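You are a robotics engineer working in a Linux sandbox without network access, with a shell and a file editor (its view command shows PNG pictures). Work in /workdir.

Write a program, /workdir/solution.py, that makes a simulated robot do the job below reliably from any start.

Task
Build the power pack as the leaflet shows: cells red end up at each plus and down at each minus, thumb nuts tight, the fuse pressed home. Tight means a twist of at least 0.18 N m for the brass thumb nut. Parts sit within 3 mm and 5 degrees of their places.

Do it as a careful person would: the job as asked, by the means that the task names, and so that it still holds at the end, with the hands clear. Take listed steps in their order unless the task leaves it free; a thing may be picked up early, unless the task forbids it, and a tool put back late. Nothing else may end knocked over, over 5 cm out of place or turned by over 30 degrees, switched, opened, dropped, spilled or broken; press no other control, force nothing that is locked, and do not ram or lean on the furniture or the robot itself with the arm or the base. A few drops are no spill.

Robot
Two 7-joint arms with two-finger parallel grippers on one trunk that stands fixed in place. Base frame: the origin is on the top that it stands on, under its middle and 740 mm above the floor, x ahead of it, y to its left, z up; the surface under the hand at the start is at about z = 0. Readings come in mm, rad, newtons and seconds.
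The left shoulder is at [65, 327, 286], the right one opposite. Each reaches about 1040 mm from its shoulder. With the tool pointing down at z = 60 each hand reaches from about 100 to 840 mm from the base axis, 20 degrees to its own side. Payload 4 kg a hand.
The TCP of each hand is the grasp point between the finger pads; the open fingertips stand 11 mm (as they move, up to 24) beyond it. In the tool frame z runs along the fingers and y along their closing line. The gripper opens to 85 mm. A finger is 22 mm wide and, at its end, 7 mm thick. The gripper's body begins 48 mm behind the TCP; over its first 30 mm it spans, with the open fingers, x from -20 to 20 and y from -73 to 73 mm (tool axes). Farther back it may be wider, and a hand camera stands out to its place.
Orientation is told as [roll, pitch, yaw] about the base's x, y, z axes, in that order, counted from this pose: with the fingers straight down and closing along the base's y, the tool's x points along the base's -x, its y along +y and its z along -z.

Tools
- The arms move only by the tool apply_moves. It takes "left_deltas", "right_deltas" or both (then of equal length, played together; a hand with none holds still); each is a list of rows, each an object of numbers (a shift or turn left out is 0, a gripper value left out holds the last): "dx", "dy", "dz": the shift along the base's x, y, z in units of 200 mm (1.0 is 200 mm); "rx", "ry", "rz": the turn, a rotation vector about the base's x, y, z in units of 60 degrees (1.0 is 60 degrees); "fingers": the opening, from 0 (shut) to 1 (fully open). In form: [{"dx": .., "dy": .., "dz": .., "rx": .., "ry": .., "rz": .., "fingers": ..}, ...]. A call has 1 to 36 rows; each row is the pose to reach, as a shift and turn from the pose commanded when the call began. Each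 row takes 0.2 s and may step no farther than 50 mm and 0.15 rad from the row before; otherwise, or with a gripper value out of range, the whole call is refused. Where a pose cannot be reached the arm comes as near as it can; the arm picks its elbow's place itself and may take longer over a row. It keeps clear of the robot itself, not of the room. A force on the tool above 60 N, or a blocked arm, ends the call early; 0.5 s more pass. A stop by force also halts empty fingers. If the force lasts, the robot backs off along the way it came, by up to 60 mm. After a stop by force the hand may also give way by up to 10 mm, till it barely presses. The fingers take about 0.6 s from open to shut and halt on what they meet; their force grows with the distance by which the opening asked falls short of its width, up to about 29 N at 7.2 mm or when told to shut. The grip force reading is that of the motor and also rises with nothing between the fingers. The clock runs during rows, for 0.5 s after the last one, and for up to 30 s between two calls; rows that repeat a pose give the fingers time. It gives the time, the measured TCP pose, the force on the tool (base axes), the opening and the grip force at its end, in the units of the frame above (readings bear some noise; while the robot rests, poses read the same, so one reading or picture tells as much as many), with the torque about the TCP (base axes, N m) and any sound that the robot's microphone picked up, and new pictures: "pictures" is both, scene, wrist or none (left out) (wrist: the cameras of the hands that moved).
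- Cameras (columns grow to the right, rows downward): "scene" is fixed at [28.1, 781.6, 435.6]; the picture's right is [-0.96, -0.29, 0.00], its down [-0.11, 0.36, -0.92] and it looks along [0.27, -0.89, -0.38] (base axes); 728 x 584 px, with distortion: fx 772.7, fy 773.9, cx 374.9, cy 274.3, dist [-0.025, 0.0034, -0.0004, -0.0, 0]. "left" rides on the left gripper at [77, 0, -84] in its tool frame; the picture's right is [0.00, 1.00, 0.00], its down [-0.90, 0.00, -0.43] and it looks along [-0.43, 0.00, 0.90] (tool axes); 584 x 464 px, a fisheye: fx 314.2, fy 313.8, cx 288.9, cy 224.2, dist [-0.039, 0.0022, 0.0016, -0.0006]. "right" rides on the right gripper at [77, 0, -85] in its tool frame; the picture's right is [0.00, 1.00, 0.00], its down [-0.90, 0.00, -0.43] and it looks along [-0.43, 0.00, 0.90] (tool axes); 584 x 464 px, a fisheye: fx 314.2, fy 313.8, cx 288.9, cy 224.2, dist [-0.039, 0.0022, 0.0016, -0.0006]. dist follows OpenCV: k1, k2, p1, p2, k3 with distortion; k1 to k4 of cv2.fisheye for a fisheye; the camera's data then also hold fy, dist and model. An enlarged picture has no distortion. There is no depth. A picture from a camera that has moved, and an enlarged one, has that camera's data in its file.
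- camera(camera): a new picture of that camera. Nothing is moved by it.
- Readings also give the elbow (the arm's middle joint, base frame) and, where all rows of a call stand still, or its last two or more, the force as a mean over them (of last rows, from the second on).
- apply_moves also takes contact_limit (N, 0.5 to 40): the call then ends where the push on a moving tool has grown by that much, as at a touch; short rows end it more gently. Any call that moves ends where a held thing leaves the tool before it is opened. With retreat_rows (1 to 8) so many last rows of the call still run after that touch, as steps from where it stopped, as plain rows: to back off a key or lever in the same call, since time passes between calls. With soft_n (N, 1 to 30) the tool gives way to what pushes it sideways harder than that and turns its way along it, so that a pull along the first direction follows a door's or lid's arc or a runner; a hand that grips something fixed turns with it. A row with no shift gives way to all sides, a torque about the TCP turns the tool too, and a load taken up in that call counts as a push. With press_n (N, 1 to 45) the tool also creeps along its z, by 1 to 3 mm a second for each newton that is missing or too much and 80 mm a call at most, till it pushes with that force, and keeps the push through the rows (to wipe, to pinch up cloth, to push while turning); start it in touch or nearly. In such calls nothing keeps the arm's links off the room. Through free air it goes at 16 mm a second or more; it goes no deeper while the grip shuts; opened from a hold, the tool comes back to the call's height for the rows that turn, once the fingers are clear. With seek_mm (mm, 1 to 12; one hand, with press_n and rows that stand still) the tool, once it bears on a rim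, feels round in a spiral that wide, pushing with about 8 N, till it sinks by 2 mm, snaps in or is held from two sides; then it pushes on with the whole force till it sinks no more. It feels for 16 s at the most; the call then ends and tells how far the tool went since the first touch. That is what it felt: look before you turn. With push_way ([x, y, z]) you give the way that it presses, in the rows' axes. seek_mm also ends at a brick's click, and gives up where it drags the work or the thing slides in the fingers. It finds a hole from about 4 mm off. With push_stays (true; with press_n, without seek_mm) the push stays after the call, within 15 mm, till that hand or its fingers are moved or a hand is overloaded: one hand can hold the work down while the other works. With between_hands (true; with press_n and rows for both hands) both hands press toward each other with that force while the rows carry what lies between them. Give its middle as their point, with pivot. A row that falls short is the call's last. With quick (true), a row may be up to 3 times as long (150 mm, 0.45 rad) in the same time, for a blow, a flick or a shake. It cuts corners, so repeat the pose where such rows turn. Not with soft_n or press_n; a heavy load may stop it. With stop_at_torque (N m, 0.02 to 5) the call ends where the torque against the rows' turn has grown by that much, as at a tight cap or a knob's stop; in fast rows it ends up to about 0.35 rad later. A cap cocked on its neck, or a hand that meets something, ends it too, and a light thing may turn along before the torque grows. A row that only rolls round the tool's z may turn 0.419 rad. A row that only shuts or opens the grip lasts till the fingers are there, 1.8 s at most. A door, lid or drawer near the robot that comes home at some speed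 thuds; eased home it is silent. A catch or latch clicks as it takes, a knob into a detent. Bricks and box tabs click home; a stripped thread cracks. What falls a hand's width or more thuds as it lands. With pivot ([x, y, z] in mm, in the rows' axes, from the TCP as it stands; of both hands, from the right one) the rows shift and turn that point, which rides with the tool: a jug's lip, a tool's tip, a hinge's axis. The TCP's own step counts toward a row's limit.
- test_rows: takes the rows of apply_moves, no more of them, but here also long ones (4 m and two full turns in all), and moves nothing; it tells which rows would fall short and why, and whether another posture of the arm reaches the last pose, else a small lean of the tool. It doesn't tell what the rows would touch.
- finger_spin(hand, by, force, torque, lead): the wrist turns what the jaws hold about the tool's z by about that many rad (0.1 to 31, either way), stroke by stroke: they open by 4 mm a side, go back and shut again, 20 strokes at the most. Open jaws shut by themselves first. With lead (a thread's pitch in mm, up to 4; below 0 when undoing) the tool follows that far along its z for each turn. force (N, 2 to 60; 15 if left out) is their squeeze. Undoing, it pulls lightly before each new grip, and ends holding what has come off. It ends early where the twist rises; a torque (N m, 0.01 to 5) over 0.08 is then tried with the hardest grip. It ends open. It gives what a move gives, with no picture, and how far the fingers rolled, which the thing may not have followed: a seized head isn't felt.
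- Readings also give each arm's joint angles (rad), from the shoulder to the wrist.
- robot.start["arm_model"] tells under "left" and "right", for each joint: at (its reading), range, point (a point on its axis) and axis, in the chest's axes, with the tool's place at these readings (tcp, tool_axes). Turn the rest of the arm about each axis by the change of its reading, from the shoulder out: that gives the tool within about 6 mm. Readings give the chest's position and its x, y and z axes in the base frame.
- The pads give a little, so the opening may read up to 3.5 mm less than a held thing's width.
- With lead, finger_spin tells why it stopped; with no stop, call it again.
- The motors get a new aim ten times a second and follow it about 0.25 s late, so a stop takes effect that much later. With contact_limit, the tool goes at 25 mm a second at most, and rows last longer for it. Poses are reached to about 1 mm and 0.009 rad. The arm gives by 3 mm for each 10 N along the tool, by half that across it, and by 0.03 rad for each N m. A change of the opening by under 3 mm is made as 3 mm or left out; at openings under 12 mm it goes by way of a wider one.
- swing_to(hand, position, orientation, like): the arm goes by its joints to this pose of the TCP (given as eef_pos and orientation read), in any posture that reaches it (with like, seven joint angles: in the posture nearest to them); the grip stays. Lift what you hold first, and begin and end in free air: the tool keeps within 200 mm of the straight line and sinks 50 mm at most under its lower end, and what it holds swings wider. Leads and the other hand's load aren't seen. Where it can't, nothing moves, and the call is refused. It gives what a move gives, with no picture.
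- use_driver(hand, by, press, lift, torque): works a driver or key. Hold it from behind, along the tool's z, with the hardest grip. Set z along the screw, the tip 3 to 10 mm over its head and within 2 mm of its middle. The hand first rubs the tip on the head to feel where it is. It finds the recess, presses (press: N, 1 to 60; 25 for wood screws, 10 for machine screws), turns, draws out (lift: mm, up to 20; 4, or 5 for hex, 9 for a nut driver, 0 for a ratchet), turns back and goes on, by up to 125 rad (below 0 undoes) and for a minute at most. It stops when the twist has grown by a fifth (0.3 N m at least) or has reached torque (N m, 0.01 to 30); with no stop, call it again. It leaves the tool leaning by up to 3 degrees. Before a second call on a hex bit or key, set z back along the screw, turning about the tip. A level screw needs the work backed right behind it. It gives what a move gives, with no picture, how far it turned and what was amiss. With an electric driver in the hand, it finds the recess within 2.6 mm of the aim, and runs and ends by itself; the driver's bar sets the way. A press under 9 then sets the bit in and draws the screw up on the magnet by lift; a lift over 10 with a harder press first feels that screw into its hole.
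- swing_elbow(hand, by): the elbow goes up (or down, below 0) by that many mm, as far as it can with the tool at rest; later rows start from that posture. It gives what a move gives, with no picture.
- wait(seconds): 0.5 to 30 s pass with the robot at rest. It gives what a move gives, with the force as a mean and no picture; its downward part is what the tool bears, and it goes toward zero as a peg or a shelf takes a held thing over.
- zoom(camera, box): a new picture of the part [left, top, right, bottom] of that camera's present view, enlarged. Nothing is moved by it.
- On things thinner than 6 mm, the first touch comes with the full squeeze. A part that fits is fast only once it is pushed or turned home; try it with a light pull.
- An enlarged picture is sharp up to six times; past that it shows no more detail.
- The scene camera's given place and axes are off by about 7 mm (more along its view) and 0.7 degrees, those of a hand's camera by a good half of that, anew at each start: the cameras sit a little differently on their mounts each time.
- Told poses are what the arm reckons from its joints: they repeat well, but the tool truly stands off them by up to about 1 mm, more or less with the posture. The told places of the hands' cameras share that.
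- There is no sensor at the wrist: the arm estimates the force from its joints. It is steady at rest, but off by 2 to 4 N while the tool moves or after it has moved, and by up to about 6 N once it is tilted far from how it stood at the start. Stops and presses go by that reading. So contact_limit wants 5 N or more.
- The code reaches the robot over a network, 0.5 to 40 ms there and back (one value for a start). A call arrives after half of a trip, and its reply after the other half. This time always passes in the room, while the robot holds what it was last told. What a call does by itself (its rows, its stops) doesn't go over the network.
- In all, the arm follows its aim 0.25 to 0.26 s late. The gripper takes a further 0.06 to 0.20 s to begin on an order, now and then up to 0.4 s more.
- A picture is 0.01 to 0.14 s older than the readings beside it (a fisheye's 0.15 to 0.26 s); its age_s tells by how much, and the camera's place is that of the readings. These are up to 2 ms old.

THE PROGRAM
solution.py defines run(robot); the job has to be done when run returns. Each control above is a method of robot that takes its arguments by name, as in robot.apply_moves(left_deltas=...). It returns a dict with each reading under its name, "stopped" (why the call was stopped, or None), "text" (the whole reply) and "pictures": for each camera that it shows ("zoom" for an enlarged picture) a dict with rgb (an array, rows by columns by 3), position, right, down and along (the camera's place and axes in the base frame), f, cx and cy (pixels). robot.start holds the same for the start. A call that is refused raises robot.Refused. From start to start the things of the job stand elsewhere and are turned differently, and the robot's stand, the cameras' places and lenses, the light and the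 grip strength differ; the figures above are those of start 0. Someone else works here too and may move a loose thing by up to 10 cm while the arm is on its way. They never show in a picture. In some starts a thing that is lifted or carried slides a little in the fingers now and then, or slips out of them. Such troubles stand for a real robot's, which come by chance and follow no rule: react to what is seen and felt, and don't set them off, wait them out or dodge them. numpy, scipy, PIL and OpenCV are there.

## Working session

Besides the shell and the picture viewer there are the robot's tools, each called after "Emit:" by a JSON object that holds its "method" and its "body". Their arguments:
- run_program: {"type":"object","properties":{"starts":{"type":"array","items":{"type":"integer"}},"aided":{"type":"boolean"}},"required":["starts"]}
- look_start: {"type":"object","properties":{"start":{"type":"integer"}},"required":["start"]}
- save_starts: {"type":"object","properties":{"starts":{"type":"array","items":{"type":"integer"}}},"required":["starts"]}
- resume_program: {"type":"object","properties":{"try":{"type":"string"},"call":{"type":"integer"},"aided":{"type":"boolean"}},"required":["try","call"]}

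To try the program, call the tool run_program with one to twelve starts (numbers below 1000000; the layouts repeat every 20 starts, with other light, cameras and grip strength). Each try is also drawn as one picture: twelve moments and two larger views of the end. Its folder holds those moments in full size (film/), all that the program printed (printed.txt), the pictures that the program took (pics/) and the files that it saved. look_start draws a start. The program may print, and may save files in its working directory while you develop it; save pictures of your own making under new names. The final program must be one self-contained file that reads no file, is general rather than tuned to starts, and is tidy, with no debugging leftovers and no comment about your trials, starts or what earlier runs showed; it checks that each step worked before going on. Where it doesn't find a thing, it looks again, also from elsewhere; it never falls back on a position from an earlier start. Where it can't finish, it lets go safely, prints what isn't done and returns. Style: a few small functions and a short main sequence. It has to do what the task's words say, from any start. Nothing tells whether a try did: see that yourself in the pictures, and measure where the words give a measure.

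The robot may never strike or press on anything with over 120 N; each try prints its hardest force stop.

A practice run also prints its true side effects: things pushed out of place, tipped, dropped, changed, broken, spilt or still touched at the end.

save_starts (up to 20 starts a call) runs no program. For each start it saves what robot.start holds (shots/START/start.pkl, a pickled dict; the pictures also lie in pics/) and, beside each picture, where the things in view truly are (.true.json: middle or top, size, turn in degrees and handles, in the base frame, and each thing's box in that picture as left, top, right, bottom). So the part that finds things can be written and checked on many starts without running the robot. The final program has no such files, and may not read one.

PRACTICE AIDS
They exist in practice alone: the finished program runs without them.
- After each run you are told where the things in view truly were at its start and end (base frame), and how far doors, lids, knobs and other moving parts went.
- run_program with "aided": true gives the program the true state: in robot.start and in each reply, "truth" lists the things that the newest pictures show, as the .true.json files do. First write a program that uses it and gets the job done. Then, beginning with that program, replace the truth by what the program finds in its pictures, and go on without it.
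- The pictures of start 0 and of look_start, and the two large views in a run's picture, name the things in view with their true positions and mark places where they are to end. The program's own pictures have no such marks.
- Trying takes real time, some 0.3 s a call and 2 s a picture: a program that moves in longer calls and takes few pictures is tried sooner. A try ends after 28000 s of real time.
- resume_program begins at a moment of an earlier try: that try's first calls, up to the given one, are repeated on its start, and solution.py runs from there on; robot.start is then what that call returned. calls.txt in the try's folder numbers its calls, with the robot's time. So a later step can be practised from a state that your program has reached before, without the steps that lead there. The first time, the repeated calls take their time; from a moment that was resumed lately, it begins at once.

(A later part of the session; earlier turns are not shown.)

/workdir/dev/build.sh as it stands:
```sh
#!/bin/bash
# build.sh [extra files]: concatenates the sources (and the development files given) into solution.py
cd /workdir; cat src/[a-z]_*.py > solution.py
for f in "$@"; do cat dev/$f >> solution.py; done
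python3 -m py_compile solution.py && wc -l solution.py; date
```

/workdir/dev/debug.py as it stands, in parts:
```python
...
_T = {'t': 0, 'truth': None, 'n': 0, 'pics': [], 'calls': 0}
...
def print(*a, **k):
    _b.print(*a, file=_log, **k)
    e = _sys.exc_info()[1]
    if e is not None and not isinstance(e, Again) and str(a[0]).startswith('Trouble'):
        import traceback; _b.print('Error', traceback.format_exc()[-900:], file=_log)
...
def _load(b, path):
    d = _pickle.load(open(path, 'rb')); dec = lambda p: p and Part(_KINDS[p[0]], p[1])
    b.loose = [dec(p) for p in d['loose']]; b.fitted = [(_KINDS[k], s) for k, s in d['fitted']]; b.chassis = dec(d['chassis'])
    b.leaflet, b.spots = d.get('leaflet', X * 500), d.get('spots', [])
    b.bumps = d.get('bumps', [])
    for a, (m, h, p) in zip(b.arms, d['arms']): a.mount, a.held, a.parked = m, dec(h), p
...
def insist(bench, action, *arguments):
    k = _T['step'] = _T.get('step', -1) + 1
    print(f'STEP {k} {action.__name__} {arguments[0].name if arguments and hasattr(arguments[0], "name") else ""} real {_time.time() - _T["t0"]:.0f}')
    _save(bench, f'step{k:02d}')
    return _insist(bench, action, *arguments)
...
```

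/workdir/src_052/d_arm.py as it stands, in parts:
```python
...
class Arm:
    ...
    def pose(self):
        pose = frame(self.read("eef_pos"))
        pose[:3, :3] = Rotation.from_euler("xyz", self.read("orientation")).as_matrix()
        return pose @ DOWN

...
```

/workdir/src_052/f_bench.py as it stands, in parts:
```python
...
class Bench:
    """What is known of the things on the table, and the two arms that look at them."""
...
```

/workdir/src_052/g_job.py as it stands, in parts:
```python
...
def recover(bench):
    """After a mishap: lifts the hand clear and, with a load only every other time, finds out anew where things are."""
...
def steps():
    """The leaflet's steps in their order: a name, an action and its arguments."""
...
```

View /workdir/dev/v.png

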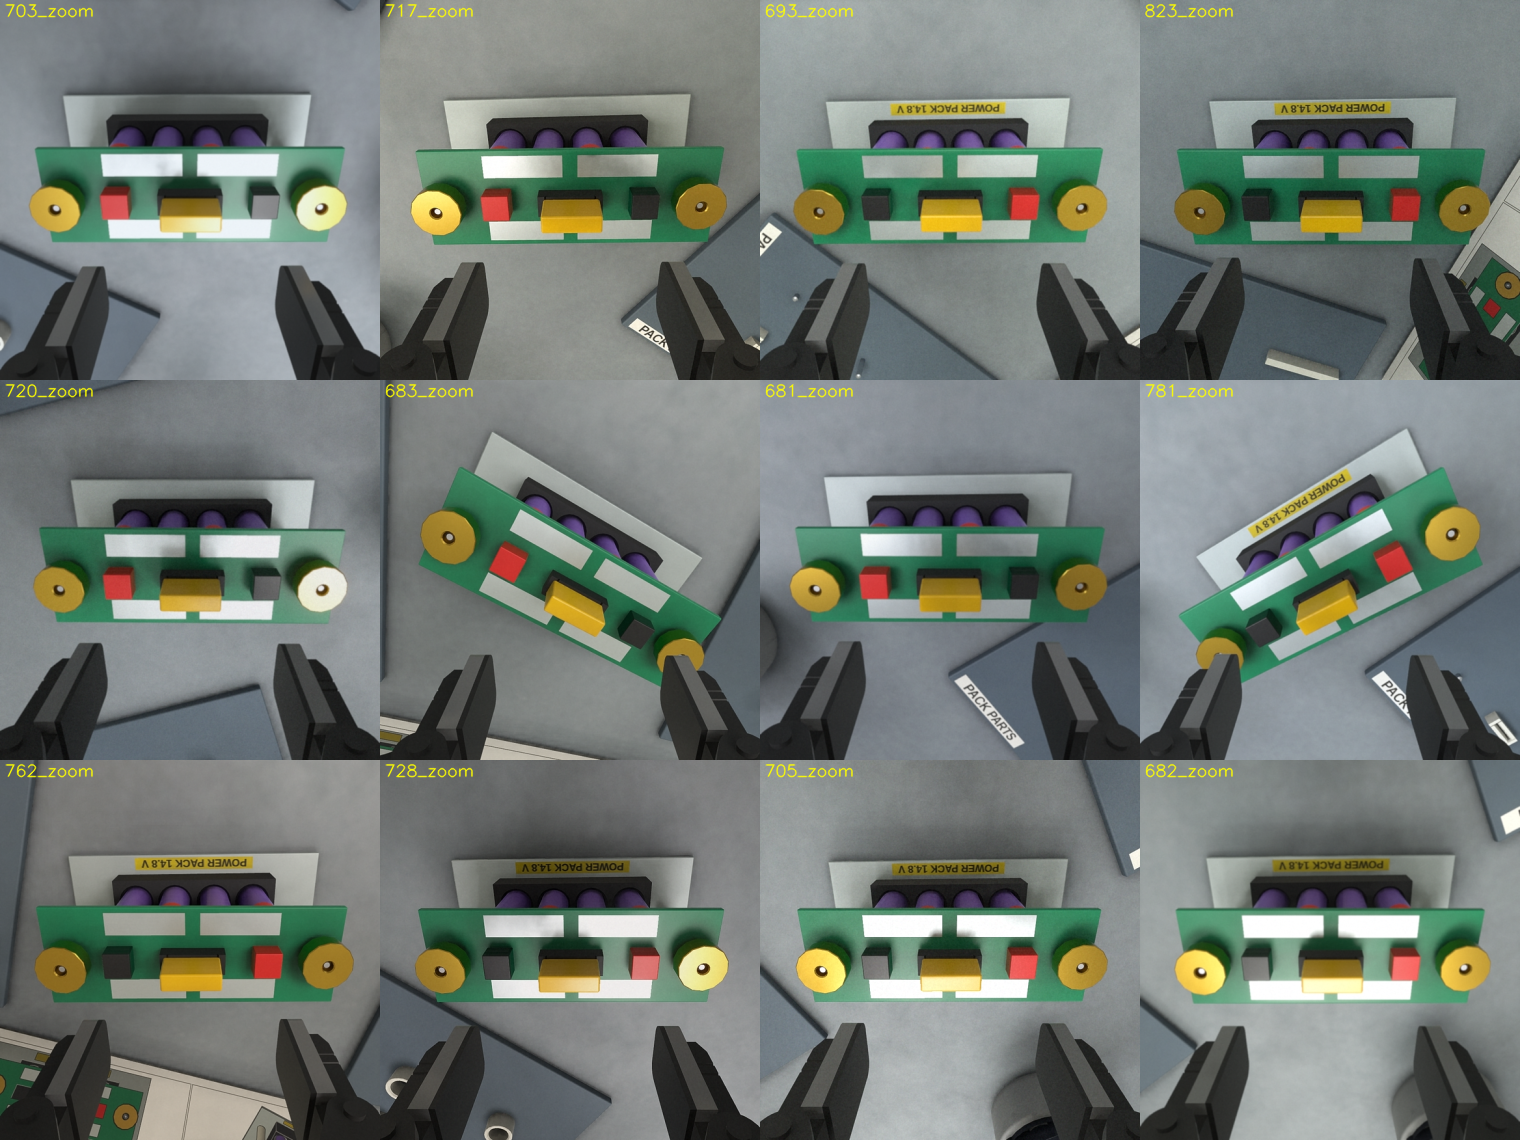

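```bash
cd /workdir && cat dev/exp16.py; echo ------; cat dev/exp17.py; echo ------; cat dev/debug.py; for s in 226 229 230 231; do echo == $s; grep -n -B1 INJECTED runs/051_start$s/log.txt | tail -2 | cut -c1-160; done
```

```text
def run(robot):
    t = float(robot.start['time'])
    n, step = min({1497: (121, 14), 1950: (125, 14), 2122: (129, 14), 555: (124, 8), 1320: (128, 8)}.items(), key=lambda e: abs(e[0] - t))[1]
    bench = Bench(robot); _load(bench, f'/workdir/runs/042_start{n}/step{step:02d}.pkl'); bench.surveys = 2
    first = _pickle.load(open(f'/workdir/runs/042_start{n}/step01.pkl', 'rb'))
    bench.bumps = [(*p, 4) for k, q in first['loose'] if k == 'cell' and abs(q[2, 2]) > .9 for p in ring(20, BOARD_TOP + 12, *q[:2, 3], 8)]
    for a in bench.arms: a.parked = abs(a.pose[1, 3]) > 550
    _T['step'] = step - 1
    if step == 14: recover(bench)
    _b.print('result', insist(bench, *list(steps())[step][1:]), 'attempt', bench.attempt)
    if n == 128:
        bench.fitted = [f for f in bench.fitted if norm(f[1][:2, 3] - (37.5, -18)) > 1]; recover(bench); _T['step'] = 6
        _b.print('result', insist(bench, *list(steps())[7][1:]), 'attempt', bench.attempt)
    clear_away(bench)
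------
# development only: lets go of carried parts right over their seats
_line_up = line_up
def line_up(bench, arm, seat, entry):
    if 'rng' not in _T:
        rng = _T['rng'] = np.random.default_rng(int(abs(arm.mount[:3, 3]).sum() * 1e4))
        _T['todo'] = {int(rng.integers(1, 9)), int(rng.integers(9, 11)), 11, int(rng.integers(12, 14)), 14}
    rng, step, kind = _T['rng'], _T.get('step'), arm.held.kind
    if step in _T['todo']:
        _T['todo'].remove(step)
        mode = rng.choice(['hover', 'descent'] + ['side'] * (kind is PLATE))
        if mode == 'side': arm.reach(arm.aim @ frame((0, rng.uniform(5, 75), 0)))
        if mode == 'descent':
            bench.measure_pack(arm); bench.measure_held(arm)
            tool = bench.chassis.pose @ seat @ inv(arm.held.pose)
            arm.reach(between(arm.aim, shifted(tool, UP * (entry + 3)), rng.uniform(0.3, 1)))
        arm.play([arm.aim] * 3, arm.read('grip_width') + 3); arm.grip(0)
        print('  INJECTED: the held thing left the tool', kind.name, mode, arm.aim[:3, 3], 'w', arm.read('grip_width'))
        raise Again('injected drop')
    return _line_up(bench, arm, seat, entry)
------


# ======================= development layer =======================
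import time as _time, pickle as _pickle, sys as _sys
np.set_printoptions(suppress=True, precision=2, linewidth=200)
_T = {'t': 0, 'truth': None, 'n': 0, 'pics': [], 'calls': 0}
import builtins as _b
_log = open('log.txt', 'w', buffering=1)
def print(*a, **k):
    _b.print(*a, file=_log, **k)
    e = _sys.exc_info()[1]
    if e is not None and not isinstance(e, Again) and str(a[0]).startswith('Trouble'):
        import traceback; _b.print('Error', traceback.format_exc()[-900:], file=_log)
_call = Arm.call
def _logged(self, control, **a):
    _T['calls'] += 1
    try: r = _call(self, control, **a)
    except Again as e:
        print('  !!', control, e); raise
    if r.get('truth'): _T['truth'] = r['truth']
    if control == 'test_rows':
        if 'short' in r['text']: print('  test_rows', self.name, r['text'][:230])
    elif control in ('wait', 'zoom', 'camera') and not _T.get('all'): pass
    elif 'time' in r:
        rows = a.get(self.name + '_deltas', [])
        opts = {k: v for k, v in a.items() if 'deltas' not in k and k != 'hand'}
        known = ('time', 'left_', 'right_', 'chest')
        extra = [l for l in r['text'].split('\n') if not l.startswith(known) and 'joints allow' not in l]
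        extra = [l.replace('the force on the tool', 'F')[:150] for l in extra]
        if control == 'swing_elbow': extra = [self.read('joint angles'), self.read('elbow')]
        print(f"  #{_T['calls']} {r['time']:.1f} {self.name[0]} {control[:5]} n{len(rows)} {opts or ''} p{self.read('eef_pos')} o{np.degrees(self.read('orientation')).round(1)} F{self.read('force')} M{self.read('moment')} w{self.read('grip_width')}/{self.read('gripper_force')} q{self.read('joint angles').round(1)}", *extra)
    return r
Arm.call = _logged
_fit = fit
def fit(view, part, spread, reach=4, floor=-10, basis=np.eye(4)):
    f = _fit(view, part, spread, reach, floor, basis)
    if _T.get('quiet'): return f
    d = inv(basis)[:3, :3] @ (f.part.at - part.at); w = inv(basis)[:3, :3] @ turn_between(part.pose, f.part.pose)
    _T['n'] += 1
    print(f"  fit{_T['n']} {part.kind.name} s={f.score:.2f} at{f.part.at} d{d} turn{np.degrees(w).round(1)} z{f.part.pose[:3,2]}")
    ims = []
    for m in [f.source]:
        view = m.view; im = view.data['rgb'][:, :, ::-1].copy()
        try:
            pts = outline(view, part.kind, f.part.pose)[0]; world = apply(f.part.pose, pts); px = view.project(world)
            for u, ok in zip(px, view.shows(world, px) & (world[:, 2] > floor)):
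                cv2.circle(im, tuple(int(np.clip(x, -999, 999) * 16) for x in u), 14, (0, 0, 255) if ok else (255, 0, 0), -1, cv2.LINE_AA, 4)
            for u in m.edges[abs(m.misfit(f.part.pose, view.pose)) < max(0.35, m.size)]: cv2.circle(im, tuple(int(x * 16) for x in u), 16, (0, 255, 0), -1, cv2.LINE_AA, 4)
        except Exception as e: print('draw', e)
        ims.append(cv2.resize(im, (int(im.shape[1] * 584 / im.shape[0]), 584)))
    cv2.imwrite(f"fit{_T['n']:03d}.jpg", np.hstack(ims))
    return f
_KINDS = {k.name: k for k in (CELL, TUBE, PLATE, NUT, FUSE, CHASSIS)}
def _save(b, name):
    enc = lambda p: p and (p.kind.name, p.pose)
    _pickle.dump(dict(loose=[enc(p) for p in b.loose], fitted=[(k.name, s) for k, s in b.fitted], chassis=enc(b.chassis), leaflet=b.leaflet, spots=b.spots, bumps=b.bumps,
        arms=[(a.mount, enc(a.held), a.parked) for a in b.arms]), open(f'{name}.pkl', 'wb'))
    print('SAVED', name, 'at call', _T['calls'])
def _load(b, path):
    d = _pickle.load(open(path, 'rb')); dec = lambda p: p and Part(_KINDS[p[0]], p[1])
    b.loose = [dec(p) for p in d['loose']]; b.fitted = [(_KINDS[k], s) for k, s in d['fitted']]; b.chassis = dec(d['chassis'])
    b.leaflet, b.spots = d.get('leaflet', X * 500), d.get('spots', [])
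    b.bumps = d.get('bumps', [])
    for a, (m, h, p) in zip(b.arms, d['arms']): a.mount, a.held, a.parked = m, dec(h), p
_insist = insist
def insist(bench, action, *arguments):
    k = _T['step'] = _T.get('step', -1) + 1
    print(f'STEP {k} {action.__name__} {arguments[0].name if arguments and hasattr(arguments[0], "name") else ""} real {_time.time() - _T["t0"]:.0f}')
    _save(bench, f'step{k:02d}')
    return _insist(bench, action, *arguments)
_T['t0'] = _time.time()
_survey = Bench.survey
def _s(self):
    _survey(self)
    print('SURVEY leaflet', self.leaflet, 'spots', len(self.spots), [(p.kind.name[:4], *p.at[:2].astype(int).tolist(), round(p.pose[2, 2])) for p in self.loose])
Bench.survey = _s
_first_plan = first_plan
def first_plan(bench, part, goals, along):
    t = _time.time(); p = _first_plan(bench, part, goals, along)
    if along and not p: return p
    print('  PLAN', part.kind.name, part.at, goals[0][1][:3, 3] if goals else None, p and (p.arm.name, round(float(p.cost), 2), 'lean', round(np.degrees(lean_of(p.grasp))), round(np.degrees(lean_of(p.end)))), f'{_time.time() - t:.1f}s', f'along {along:.2f}' * bool(along))
    return p
_feel = Arm.feel
def _f(self, goal, force):
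    r = _feel(self, goal, force); print(f'  FEEL left {r:.1f}'); return r
Arm.feel = _f
_check_seated = Bench.check_seated
def _i(self, arm, kind, seat):
    r = False
    try: _check_seated(self, arm, kind, seat); r = True
    finally:
        at = (self.chassis.pose @ seat)[:3, 3]
        t = min([t for t in _T['truth'] or [] if kind.name in t.get('name', '')] or [{}], key=lambda t: norm(np.array(t.get('centre', (0, 0, 0))) - at))
        print('  SEATED', kind.name, r, 'at', at, 'up' if seat[2, 2] > 0 else 'down', 'truth', t.get('name'), t.get('centre'), t.get('tilt'))
Bench.check_seated = _i
_solve = solve_mount
def solve_mount(fits, told):
    m, e = _solve(fits, told); d = inv(told) @ m; print('  MOUNT', d[:3, 3], turn_between(np.eye(4), d) * 1000, round(e, 2)); return m, e
def _resume(robot, folder, first, last=99, skip=(), saved=None):
    """goes on from the state saved before a step"""
    bench = Bench(robot); _load(bench, f'/workdir/runs/{folder}/step{saved or first:02d}.pkl')
    bench.surveys = 1
    for k, step in enumerate(steps()):
        _T['step'] = k - 1
        if first <= k <= last and k not in skip and not insist(bench, *step[1:]): break
    _save(bench, 'end')
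    return bench
def _truth_parts(truth):
    out = []
    for t in truth:
        c = np.array(t['centre'], float); yaw = np.radians(t['yaw']); n = t['name']
        if 'chassis' in n: out.append(Part(CHASSIS, frame([c[0], c[1], 0], UP * yaw)))
        elif n == 'pack cell' and t['tilt'] in (0, 180): out.append(Part(CELL, frame(c - [0, 0, .5]) @ (FLIPPED if t['tilt'] else np.eye(4))))
        elif 'tube' in n: out.append(Part(TUBE, frame(c)))
        elif 'plate' in n: out.append(Part(PLATE, frame([c[0], c[1], c[2] - 4], UP * yaw)))
        elif 'nut' in n: out.append(Part(NUT, frame(c + [0, 0, 2])))
        elif 'fuse' in n:
            P = frame(c, UP * yaw) @ frame(turn=X * np.radians(t['tilt'])) @ spin(np.pi / 2) @ frame((0, 0, 4.6))
            out.append(Part(FUSE, P))
    return out
_T['held'] = []
_fit_held = fit_held
def fit_held(view, held):
    f = _fit_held(view, held); new = inv(view.tool) @ f.part.pose
    print('  HELD', held.kind.name, f's={f.score:.2f}', 'd', new[:3, 3] - held.at, 'turn', np.degrees(turn_between(held.pose, new)).round(1))
    t = [t for t in _T['truth'] or [] if held.kind.name in t.get('name', '')]
    _T['held'].append(dict(kind=held.kind.name, pose=held.pose, tool=view.tool, mount=inv(view.tool) @ view.pose, score=f.score, new=new, step=_T.get('step'), truth=t,
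        cam={k: view.data[k] for k in ('position', 'f', 'cx', 'cy')}, n=_T['n']))
    _pickle.dump(_T['held'], open('held.pkl', 'wb'))
    return f
_way_round = way_round
def way_round(view, part):
    r = _way_round(view, part)
    if part.kind in RED_MARKS:
        marks, turn = RED_MARKS[part.kind]
        n = min((part.pose, part.pose @ turn), key=lambda p: norm(apply(p, marks) - view.at)); pts = apply(n, marks); px = view.project(pts)
        red = read_off(blurred(view, 1), px[view.shows(pts, px)]) @ RED
        print('  RED', part.kind.name, f'{np.median(red) if len(red) else np.nan:.2f} n{len(red)}', 'kept' if r is part else 'TURNED')
    return r
== 226
1342-  #730 1621.2 l apply n1  p[206.5 -43.9 146. ] o[  -0.5    0.  -125.5] F[ 0.8 -0.7 -0.7] M[ 0.19  0.27 -0.13] w0.0/29.6 q[ 1.1  0.4 -0.1  1.9  0.   0.8 -2.
1343:  INJECTED: the held thing left the tool fuse descent [206.68 -44.02 146.09] w 0.0
== 229
1522-  #796 1847.4 l apply n1  p[316.9   2.9 124.5] o[  1.1 -39.5 122.3] F[-1.4 -0.1 -1. ] M[ 0.   -0.05  0.14] w0.0/26.6 q[ 0.7  1.  -0.6  1.1  0.4  1.8 -0.2]
1523:  INJECTED: the held thing left the tool fuse descent [317.04   2.3  124.45] w 0.0
== 230
1329-  #708 1581.3 l apply n1  p[238.9 -30.6 135.7] o[  0.3 -47.8 152.1] F[ 1.3 -0.9 -1.5] M[0.11 0.52 0.28] w0.0/19.2 q[ 0.8  1.  -0.2  1.2 -0.2  1.7 -0.4]
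1330:  INJECTED: the held thing left the tool fuse descent [239.36 -30.69 135.3 ] w 0.0
== 231
1335-  #727 1611.7 l apply n1  p[232.7 -35.4 138. ] o[  0.6 -47.8 145.6] F[-3.6  0.9  0.1] M[ 0.04 -0.29 -0.15] w0.0/20.5 q[ 0.8  1.  -0.2  1.2 -0.1  1.8 -0.4]
1336:  INJECTED: the held thing left the tool fuse descent [233.   -35.21 138.1 ] w 0.0
```

```bash
cd /workdir && cat src/f_bench.py
```

```text
# ---------------------------------------------------------------- knowing where things are

NEEDED = {PLATE: 1, CELL: 8, FUSE: 1, NUT: 2, TUBE: 2}
SUPPORTS = np.array([0, BOARD_TOP, 20, PLATE_TOP])
MOVED = (8, 8, 6, 0.01, 0.01, 0.15)
RESTING = (6, 6, 0.01, 0.001, 0.001, 0.2)
LEVEL = (6, 6, 5, 0.002, 0.002, 0.2)
TILTED = (6, 6, 6, 0.15, 0.15, 0.2)
SEATED = (3, 3, 0.01, 0.03, 0.03, 0.2)
GRIPPED = (2, 1, 0.4, 0.01, 0.01, 0.01)
SLID = (3, 1, 3, 0.01, 0.01, 0.01)


class Bench:
    """What is known of the things on the table, and the two arms that look at them."""

    def __init__(self, robot):
        readings = dict(robot.start)
        self.arms = [Arm(robot, name, readings) for name in ("left", "right")]
        self.chassis, self.leaflet, self.spots = None, X * 450, []
        self.loose, self.fitted, self.misses, self.bumps = [], [], [], []
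        self.surveys, self.attempt = 0, 0

    @property
    def busy_arm(self):
        return min(self.arms, key=lambda arm: (not arm.held, arm.parked))

    def pack(self):
        return [self.chassis] + [Part(kind, self.chassis.pose @ seat) for kind, seat in self.fitted]

    def others(self, part=None):
        return [p for p in self.loose + self.pack()
                if not (part and p.kind is part.kind and apart(p.pose, part.pose) < 10)]

    def forget(self, part, within=1):
        self.loose = [p for p in self.loose if apart(p.pose, part.pose) > within]

    def room(self, part=None):
        return Room(np.vstack([ROBOT_BODY, *self.bumps] + [p.balls for p in self.others(part)]), self.leaflet)

    def bare_spots(self, part):
        """The places that are free for a part, the nearest first."""
        balls = self.room(part).balls
        return sorted((s for s in self.spots if gap(np.array([[*s, 0]]), balls) > 50), key=lambda s: norm(s - part.at))

    def park(self, arm):
        if not arm.parked:
            arm.travel(frame((165, 600 * arm.side, 330), UP * -1.9 * arm.side) @ DOWN)
            arm.parked = True

    def call_on(self, arm):
        for other in self.arms:
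            if other is not arm:
                self.park(other)
        arm.parked = False
        if abs(arm.read("joint angles")[0]) > 2:
            arm.unwind()

    def overlook(self, arm, x, y, twist):
        self.call_on(arm)
        arm.travel(arm.pointing_down(np.array([x, y, 270]), twist))
        return arm.view()

    def look(self, arm, part, points=None, margin=8):
        """An enlarged view of a part, with all that is known to stand before it."""
        hiders = [p.body for p in self.others(part) if p.kind not in (CHASSIS, PLATE)] if self.chassis else []
        hiders += [apply(arm.pose, arm.held.body)] if arm.held else []
        return arm.zoom(part.body if points is None else apply(part.pose, points), margin).behind(hiders)

    def shade(self, view):
        """Notes that the fitted parts hide what lies well behind them, though not what lies on them."""
        return view.behind([apply(part.pose, piece) for part in self.pack()[1:]
                            for piece in (PLATE_TILES if part.kind is PLATE else [part.kind.body])], -30)

    def is_over_pack(self, points):
        return np.all(abs(apply(inv(self.chassis.pose), points)[..., :2]) < (85, 45), axis=-1)

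    def table(self, view, kind, height):
        """The places near a view's camera where a kind of part may be."""
        places = grid((70, 620), (-560, 480), height, max(2.5, kind.width / 14))
        ahead, aside, _ = (places - self.leaflet).T
        in_front = (ahead < 0) | (abs(aside) > LEAFLET_WIDTH / 2)
        return places[in_front & (norm((places - view.at)[:, :2], axis=1) < 330)]

    def sightings(self, view, kind):
        """Finds of a kind on the table and, once something has gone amiss, of fallen ones on each level of the pack."""
        self.shade(view).behind([part.body for part in self.pack() if part.kind.colour is kind.colour])
        places = self.table(view, kind, 20 if kind is PLATE and self.surveys == 1 else BOARD_TOP)
        on_pack, fallen = self.is_over_pack(places), [rest for rest in kind.rests if Part(kind, rest).top < 40]
        finds = scan(view, kind, places if self.surveys > 1 else places[~on_pack], kind.rests)
        for level in (BLOCK_TOP, PLATE_TOP, PLATE_TOP + 10) if self.surveys > 1 and on_pack.any() else ():
            finds += scan(view, kind, places[on_pack] + UP * (level - BOARD_TOP), fallen)
        return [find._replace(score=find.score - blotchiness(find)) for find in finds if find.score > 0.1]

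    def landmark(self):
        """The part by which the pack is seen best, and its seat."""
        return next(((kind, seat) for kind, seat in self.fitted if kind is PLATE), (CHASSIS, STANDING))

    def measure_pack(self, arm, guess=None):
        """Measures the pack from close by. Its wells repeat, so a poor fit is also tried one column along."""
        kind, seat = self.landmark()
        part = guess or Part(kind, self.chassis.pose @ seat)
        view = self.look(arm, part, None if kind is PLATE else block(140, 64, 4, 50))
        found = search(view, around(part, 9), 0.75, MOVED, 8)
        if found.score < 0.88:
            slips = [frame(X * x) @ turn for x in (-25, 25) for turn in spins(1 if self.fitted else 2)]
            along = search(view, [Part(kind, found.part.pose @ slip) for slip in slips], 0.88, MOVED, 4)
            found = along if along.score > found.score + 0.08 else found
        if not self.fitted:
            found = fit(view, way_round(view, found.part), MOVED, 2)
        if found.score < (0.75 if guess else 0.56):
            raise Again("the pack is not where it was")
        self.chassis = Part(CHASSIS, found.part.pose @ inv(seat))
        return found

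    def guesses_of_pack(self, view):
        kind, seat = self.landmark()
        rests = kind.rests
        if self.chassis:
            yield None
        if self.fitted:
            rests = [rest for rest in rests if rest[:3, 0] @ self.chassis.pose[:3, 0] > -0.1]
        for find in scan(view, kind, self.table(view, kind, Part(kind, seat).low), rests)[:4]:
            yield find.part

    def find_pack(self, arm):
        """Looks for the pack from above, from one place after another."""
        for x, y, twist in ((290, 0, 0.6), (230, -40, -0.8), (360, 60, -1.2), (300, -120, 1.4), (300, 120, 1.4)):
            for guess in self.guesses_of_pack(self.overlook(arm, x, y, twist)):
                with suppress(Again):
                    return self.measure_pack(arm, guess)
        raise Again("the chassis is not to be seen")

    def calibrate(self, arm):
        """Finds how the hand's camera sits, from views of the chassis all round."""
        self.find_pack(arm)
        fits, (x, y, _) = [], self.chassis.at
        for twist, offset, height in ((2, 55, 190), (0.7, -55, 150), (-0.7, 55, 150), (-2, -55, 190)):
            with suppress(Again):
                arm.travel(arm.pointing_down(np.array([max(x, 215), y, height]), twist) @ frame((-15, offset, 0)))
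                fits.append(self.measure_pack(arm))
                arm.mount, misfit = solve_mount(fits, arm.told_mount)
        if len(fits) < 3 or misfit > 2:
            raise Again("the views of the chassis do not agree")

    def note_strays(self, view):
        """Lists the cells that have fallen into wells."""
        for x, y in product(COLUMNS, ROWS):
            cell = way_round(view, Part(CELL, self.chassis.pose @ frame((x, y, CELL_MIDDLE))))
            if self.is_vacant(cell) and fit(view, cell, SEATED, 3, BLOCK_TOP).score > 0.5:
                self.loose.append(cell)

    def survey(self):
        """Looks the whole table over, from other angles each time."""
        turn, shift = 0.5 * np.sin(2.4 * self.surveys), 50 * np.sin(1.7 * self.surveys)
        self.surveys += 1
        self.take_stock([self.overlook(arm, 300 + shift, y * arm.side, twist + turn)
                         for arm in sorted(self.arms, key=lambda arm: arm.parked)
                         for y, twist in ((20, -0.6), (250, -1.2), (250, 1.5))])

    def take_stock(self, views):
        """Lists the parts that are not yet accounted for."""
        self.leaflet, spots = find_leaflet(views), list(plain_spots(views))
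        self.spots = spots if len(spots) > 15 else spots + self.spots
        for kind, needed in NEEDED.items():
            missing = needed - sum(part.kind is kind for part in self.others())
            finds = cross_check(views, [self.sightings(view, kind) for view in views]) if missing else []
            for part, score, view in sorted(finds, key=self.doubt):
                if missing and score > 0.2 and self.is_vacant(part) and view.shows(part.at, view.project(part.at)):
                    self.loose.append(part)
                    views = [view.behind([] if kind is PLATE else [part.body]) for view in views]
                    missing -= 1

    def doubt(self, find):
        unlikely = int(find.part.upright == (find.part.kind is FUSE)) + int(self.is_over_pack(find.part.at))
        return 0.1 * unlikely + 0.2 * sum(alike(find.part, miss) for miss in self.misses) - find.score

    def is_vacant(self, part):
        return all(gap(part.balls, other.balls) > -4 and not alike(part, other)
                   for other in self.others() if other.kind is not CHASSIS)

    def is_fitted(self, part):
        return any(other.kind is part.kind and apart(other.pose, part.pose) < 18 for other in self.pack())

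    def measure(self, arm, part):
        """Looks at a loose part from close by and corrects what is known of it."""
        view = self.shade(self.look(arm, part, margin=30))
        self.forget(part)
        found = self.identify(view, part)
        if found.score < 0.55 or self.is_fitted(found.part):
            self.misses.append(part)
            raise Again(f"the {part.kind.name} is not where it was")
        self.loose.insert(0, found.part)
        return found.part

    def identify(self, view, part):
        """The best fit round a part's last known place, whichever way up it now is, even if it leans on something."""
        def likeliest(rests):
            finds = scan(view, part.kind, grid((-28, 29), (-28, 29), 0, 2) + [*part.at[:2], part.low], rests)
            return {attitude_of(find.part): find.part for find in finds[::-1] if self.is_vacant(find.part)}

        guesses = [part, *likeliest(part.kind.rests).values()]
        fits = [refine(view, guess) for guess in guesses]
        if max(found.score for found in fits) < 0.65:
            fits += [refine(view, leaning) for guess in guesses[1:] for leaning in likeliest(leanings(guess)).values()]
        found = max(fits, key=merit)
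        righted = way_round(view, found.part)
        return found if righted is found.part else refine(view, righted)

    def measure_held(self, arm):
        view = arm.zoom(apply(arm.pose, arm.held.body), 10)
        found = fit_held(view if arm.held.kind is PLATE else View(view.data, arm.pose, arm.mount), arm.held)
        if found.score < 0.4 or not arm.holds(arm.held):
            raise Again(f"the {arm.held.kind.name} is not in the fingers as it was")
        arm.held = Part(arm.held.kind, inv(arm.pose) @ found.part.pose)

    def check_seated(self, arm, kind, seat):
        self.measure_pack(arm)
        part = Part(kind, self.chassis.pose @ seat)
        view = self.look(arm, part)
        found = fit(view, part, SEATED, 3, max(BLOCK_TOP, part.floor))
        if found.score < 0.45 or apart(found.part.pose, part.pose) * np.cos(lean_of(arm.pose)) > 2.6:
            raise Again(f"the {kind.name} is not in its seat")
        if way_round(view, found.part) is not found.part:
            raise Again(f"the {kind.name} is the wrong way round")

    def adopt(self, kind, seat):
        """Counts a part as fitted if it was seen on its seat: it may be fast there and must not be lifted."""
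        for part in self.loose:
            in_place = part.kind is kind and part.upright and apart(part.pose, self.chassis.pose @ seat) < 12
            if in_place and (kind is not CELL or part.pose[2, 2] * seat[2, 2] > 0):
                self.forget(part)
                self.fitted.append((kind, seat))
                return True
        return False


def attitude_of(part):
    return round(part.pose[2, 2]), abs(part.pose[2, 1]) > 0.9


def merit(found):
    """A fit's score. An upturned nut or fuse looks like an upright one but for its underside, so that decides."""
    kind, pose = found.part
    if kind in UNDERSIDES and pose[2, 2] < -0.85:
        return found.score + fit(found.source.view, Part(UNDERSIDES[kind], pose), RESTING, 1.4).score - 0.4
    return found.score


def fit_held(view, held):
    """How a part sits in the fingers: much as it sat, unless it has clearly slid, or swung about the pads."""
    def swung(angle):
        return Part(held.kind, view.tool @ frame(UP * 12, Y * angle) @ frame(UP * -12) @ held.pose)

    tool, ray = view.tool, swung(0).at - view.at
    found = fit(view, swung(0), GRIPPED, 1.4, basis=axes(ray, unit(np.cross(ray, tool[:3, 0])), unit(ray)))
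    sunk = [Part(held.kind, shifted(swung(0).pose, way * by)) for by in (4, 8, 12) for way in (tool[:3, 2], -UP)]
    slid = around(swung(0), 4, tool @ frame(turn=X * np.pi / 2)) + sunk
    turned = [swung(angle * way) for angle in (0.1, 0.2, 0.3, 0.4, 0.5, 0.6) for way in (1, -1)]
    for guesses, good in ((slid, 0.75), (turned, 0.55)):
        if found.score < good:
            moved = search(view, guesses, 0.9, SLID, 3, basis=tool)
            found = moved if moved.score > max(0.55, found.score + 0.12) else found
    return found


def refine(view, guess):
    """A part's exact pose. It is taken to rest level on the table or a board unless it clearly doesn't."""
    turned = [Part(guess.kind, frame(guess.at, UP * angle) @ shifted(guess.pose, -guess.at)) for angle in (0.15, -0.15)]
    level = search(view, [guess] + turned + around(guess, 3)[1:], 0.85, LEVEL, 4, guess.floor)
    drop, ray = min(SUPPORTS - level.part.low, key=abs), level.part.at - view.at
    resting = fit(view, Part(guess.kind, shifted(level.part.pose, ray / ray[2] * drop)), RESTING, 2, guess.floor)
    tilted = search(view, [level.part, guess], 0.8, TILTED, 6, guess.floor)
    choices = [(resting, 0.2 * (abs(drop) < 3)), (level, 0.1), (tilted, 0)]
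    return max(choices, key=lambda choice: choice[0].score + choice[1])[0]
```

```bash
cd /workdir && cat > dev/exp18.py <<'EOF'
def run(robot):
    t = float(robot.start['time'])
    n = min({1621.2: 226, 1847.4: 229, 1581.3: 230, 1611.7: 231}.items(), key=lambda e: abs(e[0] - t))[1]
    bench = Bench(robot); _load(bench, f'/workdir/runs/051_start{n}/step14.pkl'); bench.surveys = 2
    for a in bench.arms: a.parked = abs(a.pose[1, 3]) > 550
    _T['step'] = 13
    recover(bench)
    for step in list(steps())[14:]:
        _b.print(n, step[0], 'result', insist(bench, *step[1:]), 'attempt', bench.attempt)
    insist(bench, clear_away)
EOF
dev/build.sh debug.py exp18.py; sed -n 728,732p runs/051_start226/calls.txt
```

```text
1716 solution.py
728 1618.6 s apply_moves
729 1620.1 s apply_moves
730 1621.2 s apply_moves
731 1622.2 s apply_moves
732 1623.7 s apply_moves
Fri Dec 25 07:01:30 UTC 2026
```

Emit:
{"method": "resume_program", "body": {"try": "051_start226", "call": 730, "aided": true}}

```text
start 226: the program ran to its end; ended at 3869 s after 1100 calls; force stops 0; side effects: none; picture: runs/053_start226/film.png
truly, at the start (base frame, mm): power pack chassis middle [206.0, -45.0, 45.0], turned -33.0 degrees; pack cell middle [212.0, 292.0, 41.0], turned -89.0 degrees; pack cell middle [213.0, 222.0, 41.0], turned -89.0 degrees; pack cell middle [262.0, 292.0, 41.0], turned -89.0 degrees; pack cell middle [263.0, 222.0, 41.0], turned -89.0 degrees; pack cell middle [312.0, 293.0, 41.0], turned -89.0 degrees; pack cell middle [313.0, 223.0, 41.0], turned -89.0 degrees; pack cell middle [362.0, 293.0, 41.0], turned -89.0 degrees; pack cell middle [363.0, 223.0, 41.0], turned -89.0 degrees; contact plate middle [380.0, -266.0, 28.0],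 turned -90.0 degrees; spacer tube middle [285.0, -216.0, 42.0], turned -90.0 degrees; spacer tube middle [285.0, -316.0, 42.0], turned -90.0 degrees; brass thumb nut middle [143.0, -167.0, 16.0], turned 32.0 degrees; brass thumb nut middle [195.0, -336.0, 16.0], turned -90.0 degrees; yellow fuse middle [195.0, -266.0, 24.0], turned -90.0 degrees; power pack leaflet middle [560.0, -10.0, 133.0], turned -90.0 degrees
truly, at the end (base frame, mm): power pack chassis middle [206.0, -44.0, 45.0], turned -35.0 degrees; pack cell middle [226.0, -36.0, 40.0], turned 42.0 degrees; pack cell middle [247.0, -51.0, 40.0], turned -72.0 degrees; pack cell middle [227.0, -81.0, 40.0], turned -93.0 degrees; pack cell middle [206.0, -23.0, 40.0], turned -110.0 degrees; pack cell middle [206.0, -67.0, 40.0], turned -93.0 degrees; pack cell middle [186.0, -8.0, 40.0], turned -157.0 degrees; pack cell middle [185.0, -52.0, 40.0], turned 136.0 degrees; pack cell middle [165.0, -37.0, 40.0], turned -95.0 degrees; contact plate middle [207.0, -44.0, 81.0], turned -35.0 degrees; spacer tube middle [151.0, -5.0, 38.0], turned -85.0 degrees; spacer tube middle [261.0, -84.0, 38.0], turned -93.0 degrees; brass thumb nut middle [150.0, -5.0, 84.0], turned -17.0 degrees; brass thumb nut middle [261.0, -84.0, 84.0], turned -138.0 degrees; yellow fuse middle [188.0, 114.0, 4.0], turned 48.0 degrees; blue work shirt middle [246.0, 641.0, 41.0], its own corners (two of the hem, then the upper outer ends) [[290.0, 776.0, 2.0], [264.0, 640.0, 1.0], [170.0, 726.0, 3.0], [324.0, 710.0, 1.0]], the middle of its top edge [238.0, 502.0, 9.0], 13% lying open
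226 the fuse result False attempt 13
226 pressing the fuse home result False attempt 13
```

```bash
cd /workdir; grep -n -E "Trouble|SURVEY|PLAN|Error|HELD|FEEL|STEP" runs/053_start226/log.txt | cut -c1-200 | head -90
```

```text
22:SURVEY leaflet [460. -16.   0.] spots 47 [('fuse', 220, -52, 1)]
23:STEP 14 plug_fuse  real 1069
29:  FEEL left 0.2
35:  FEEL left 7.8
38:  PLAN fuse [259.85  79.85  23.52] [206.55 -45.17  97.52] ('right', 0.71, 'lean', 0, 0) 0.3s 
209:  PLAN fuse [286.6   56.07  21.28] [206.55 -45.17  97.52] None 0.0s 
210:  PLAN fuse [286.6   56.07  21.28] [280.   60.    8.3] None 0.1s 
214:  FEEL left -0.9
216:Trouble: no fuse is within reach.
236:SURVEY leaflet [460. -12.   0.] spots 32 [('fuse', 267, 32, 0)]
237:  PLAN fuse [267.5  32.5  12.3] [206.42 -45.64  96.93] ('left', 14.42, 'lean', 42, 48) 4.5s 
298:  PLAN fuse [264.6   33.39   4.3 ] [206.42 -45.64  96.93] None 0.1s 
300:  PLAN fuse [264.6   33.39   4.3 ] [340.   40.    8.3] ('right', 18.29, 'lean', 0, 0) 6.0s 
306:  FEEL left 0.9
335:  HELD fuse s=0.12 d [-0.42  0.26 -0.34] turn [ 0. -0.  0.]
336:Trouble: the fuse is not in the fingers as it was.
356:SURVEY leaflet [460. -16.   0.] spots 43 [('fuse', 210, 82, 0)]
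357:  PLAN fuse [210.   82.5  12.3] [206.32 -45.21  96.77] None 0.1s 
361:  PLAN fuse [210.   82.5  12.3] [280.   80.    8.3] ('right', 16.62, 'lean', 0, 0) 12.4s 
406:  PLAN fuse [204.89  83.51   4.3 ] [206.32 -45.21  96.77] None 0.1s 
412:  PLAN fuse [204.89  83.51   4.3 ] [280.   80.    8.3] ('right', 15.98, 'lean', 10, 10) 8.1s 
417:  FEEL left 0.1
422:  HELD fuse s=0.96 d [-1.51  0.24  0.59] turn [-0.1 -0.1  0. ]
424:Trouble: the right hand did not get there: stopped in row 5 (right hand): the held thing left the tool; the commanded pose is now the measured one.
444:SURVEY leaflet [460. -16.   0.] spots 45 [('fuse', 195, 107, 0)]
445:  PLAN fuse [195.  107.5  12.3] [206.43 -45.36  96.99] ('left', 13.71, 'lean', 42, 47) 5.1s 
508:  PLAN fuse [189.98 111.67   4.3 ] [206.43 -45.36  96.99] None 4.1s 
509:  PLAN fuse [189.98 111.67   4.3 ] [260.   80.    8.3] ('right', 14.3, 'lean', 0, 0) 4.2s 
515:  FEEL left 4.8
517:Trouble: the fingers did not close on the fuse.
538:SURVEY leaflet [468. -20.   0.] spots 45 [('fuse', 195, 115, 0)]
539:  PLAN fuse [195.  115.   12.3] [206.55 -45.4   96.83] ('left', 17.25, 'lean', 42, 47) 5.3s 
601:  PLAN fuse [189.84 111.74   4.3 ] [206.55 -45.4   96.83] None 0.1s 
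604:  PLAN fuse [189.84 111.74   4.3 ] [260.   80.    8.3] ('right', 18.63, 'lean', 0, 0) 6.2s 
610:  FEEL left 5.1
612:Trouble: the fingers did not close on the fuse.
633:SURVEY leaflet [464. -16.   0.] spots 40 [('fuse', 192, 110, 0)]
636:  PLAN fuse [192.5 110.   12.3] [206.31 -45.77  96.77] ('left', 16.95, 'lean', 42, 48) 9.0s 
698:  PLAN fuse [190.16 111.71   4.3 ] [206.31 -45.77  96.77] None 0.1s 
699:  PLAN fuse [190.16 111.71   4.3 ] [260.   80.    8.3] None 0.1s 
705:  FEEL left 4.5
707:Trouble: no fuse is within reach.
727:SURVEY leaflet [460. -20.   0.] spots 44 [('fuse', 195, 107, 0)]
728:  PLAN fuse [195.  107.5  12.3] [206.28 -45.76  96.81] ('left', 13.67, 'lean', 42, 48) 3.6s 
791:  PLAN fuse [190.66 111.34   4.3 ] [206.28 -45.76  96.81] None 3.8s 
792:  PLAN fuse [190.66 111.34   4.3 ] [260.   80.    8.3] ('right', 14.76, 'lean', 0, 0) 3.9s 
798:  FEEL left 4.9
800:Trouble: the fingers did not close on the fuse.
821:SURVEY leaflet [460. -24.   0.] spots 45 [('fuse', 195, 107, 0)]
822:  PLAN fuse [195.  107.5  12.3] [206.51 -45.53  97.04] ('left', 14.98, 'lean', 42, 47) 3.6s 
883:  PLAN fuse [190.61 111.5    4.3 ] [206.51 -45.53  97.04] None 0.1s 
886:  PLAN fuse [190.61 111.5    4.3 ] [260.   80.    8.3] ('right', 18.7, 'lean', 0, 0) 6.5s 
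893:  FEEL left 4.8
895:Trouble: the fingers did not close on the fuse.
916:SURVEY leaflet [464. -16.   0.] spots 37 [('fuse', 192, 110, 0)]
917:  PLAN fuse [192.5 110.   12.3] [206.64 -45.84  96.93] ('left', 17.4, 'lean', 42, 48) 5.0s 
978:  PLAN fuse [190.02 111.65   4.3 ] [206.64 -45.84  96.93] None 0.1s 
979:  PLAN fuse [190.02 111.65   4.3 ] [260.   80.    8.3] None 0.1s 
985:  FEEL left 4.7
987:Trouble: no fuse is within reach.
1007:SURVEY leaflet [468. -20.   0.] spots 44 [('fuse', 195, 115, 0)]
1010:  PLAN fuse [195.  115.   12.3] [206.82 -45.6   96.87] ('left', 13.61, 'lean', 42, 47) 6.9s 
1074:  PLAN fuse [190.59 111.4    4.3 ] [206.82 -45.6   96.87] None 3.5s 
1075:  PLAN fuse [190.59 111.4    4.3 ] [260.   80.    8.3] ('right', 14.75, 'lean', 0, 0) 3.8s 
1081:  FEEL left 4.8
1083:Trouble: the fingers did not close on the fuse.
1104:SURVEY leaflet [460. -16.   0.] spots 44 [('fuse', 195, 112, 0)]
1105:  PLAN fuse [195.  112.5  12.3] [206.15 -45.57  96.93] ('left', 17.19, 'lean', 42, 48) 4.2s 
1166:  PLAN fuse [190.53 111.68   4.3 ] [206.15 -45.57  96.93] None 0.1s 
1169:  PLAN fuse [190.53 111.68   4.3 ] [260.   80.    8.3] ('right', 18.57, 'lean', 0, 0) 6.4s 
1175:  FEEL left 4.9
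1177:Trouble: the fingers did not close on the fuse.
1198:SURVEY leaflet [460. -12.   0.] spots 46 [('fuse', 192, 110, 0)]
1199:  PLAN fuse [192.5 110.   12.3] [206.49 -45.73  96.79] ('left', 17.16, 'lean', 42, 47) 4.1s 
1261:  PLAN fuse [190.44 111.56   4.3 ] [206.49 -45.73  96.79] None 0.1s 
1262:  PLAN fuse [190.44 111.56   4.3 ] [260.   80.    8.3] None 0.1s 
1268:  FEEL left 4.5
1270:Trouble: no fuse is within reach.
1290:SURVEY leaflet [460. -12.   0.] spots 45 [('fuse', 195, 115, 0)]
1291:  PLAN fuse [195.  115.   12.3] [206.21 -45.27  97.19] ('left', 13.63, 'lean', 42, 48) 4.3s 
1355:  PLAN fuse [190.81 111.15   4.3 ] [206.21 -45.27  97.19] None 4.3s 
1356:  PLAN fuse [190.81 111.15   4.3 ] [260.   80.    8.3] ('right', 15.09, 'lean', 0, 0) 4.2s 
1362:  FEEL left 4.9
1364:Trouble: the fingers did not close on the fuse.
1385:SURVEY leaflet [460. -16.   0.] spots 42 [('fuse', 195, 110, 0)]
1386:  PLAN fuse [195.  110.   12.3] [206.24 -45.38  96.77] ('left', 16.02, 'lean', 42, 48) 4.7s 
1447:  PLAN fuse [190.85 111.03   4.3 ] [206.24 -45.38  96.77] None 0.1s 
1449:  PLAN fuse [190.85 111.03   4.3 ] [260.   80.    8.3] ('right', 18.37, 'lean', 0, 0) 5.6s 
1456:  FEEL left 4.8
1458:Trouble: the fingers did not close on the fuse.
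```

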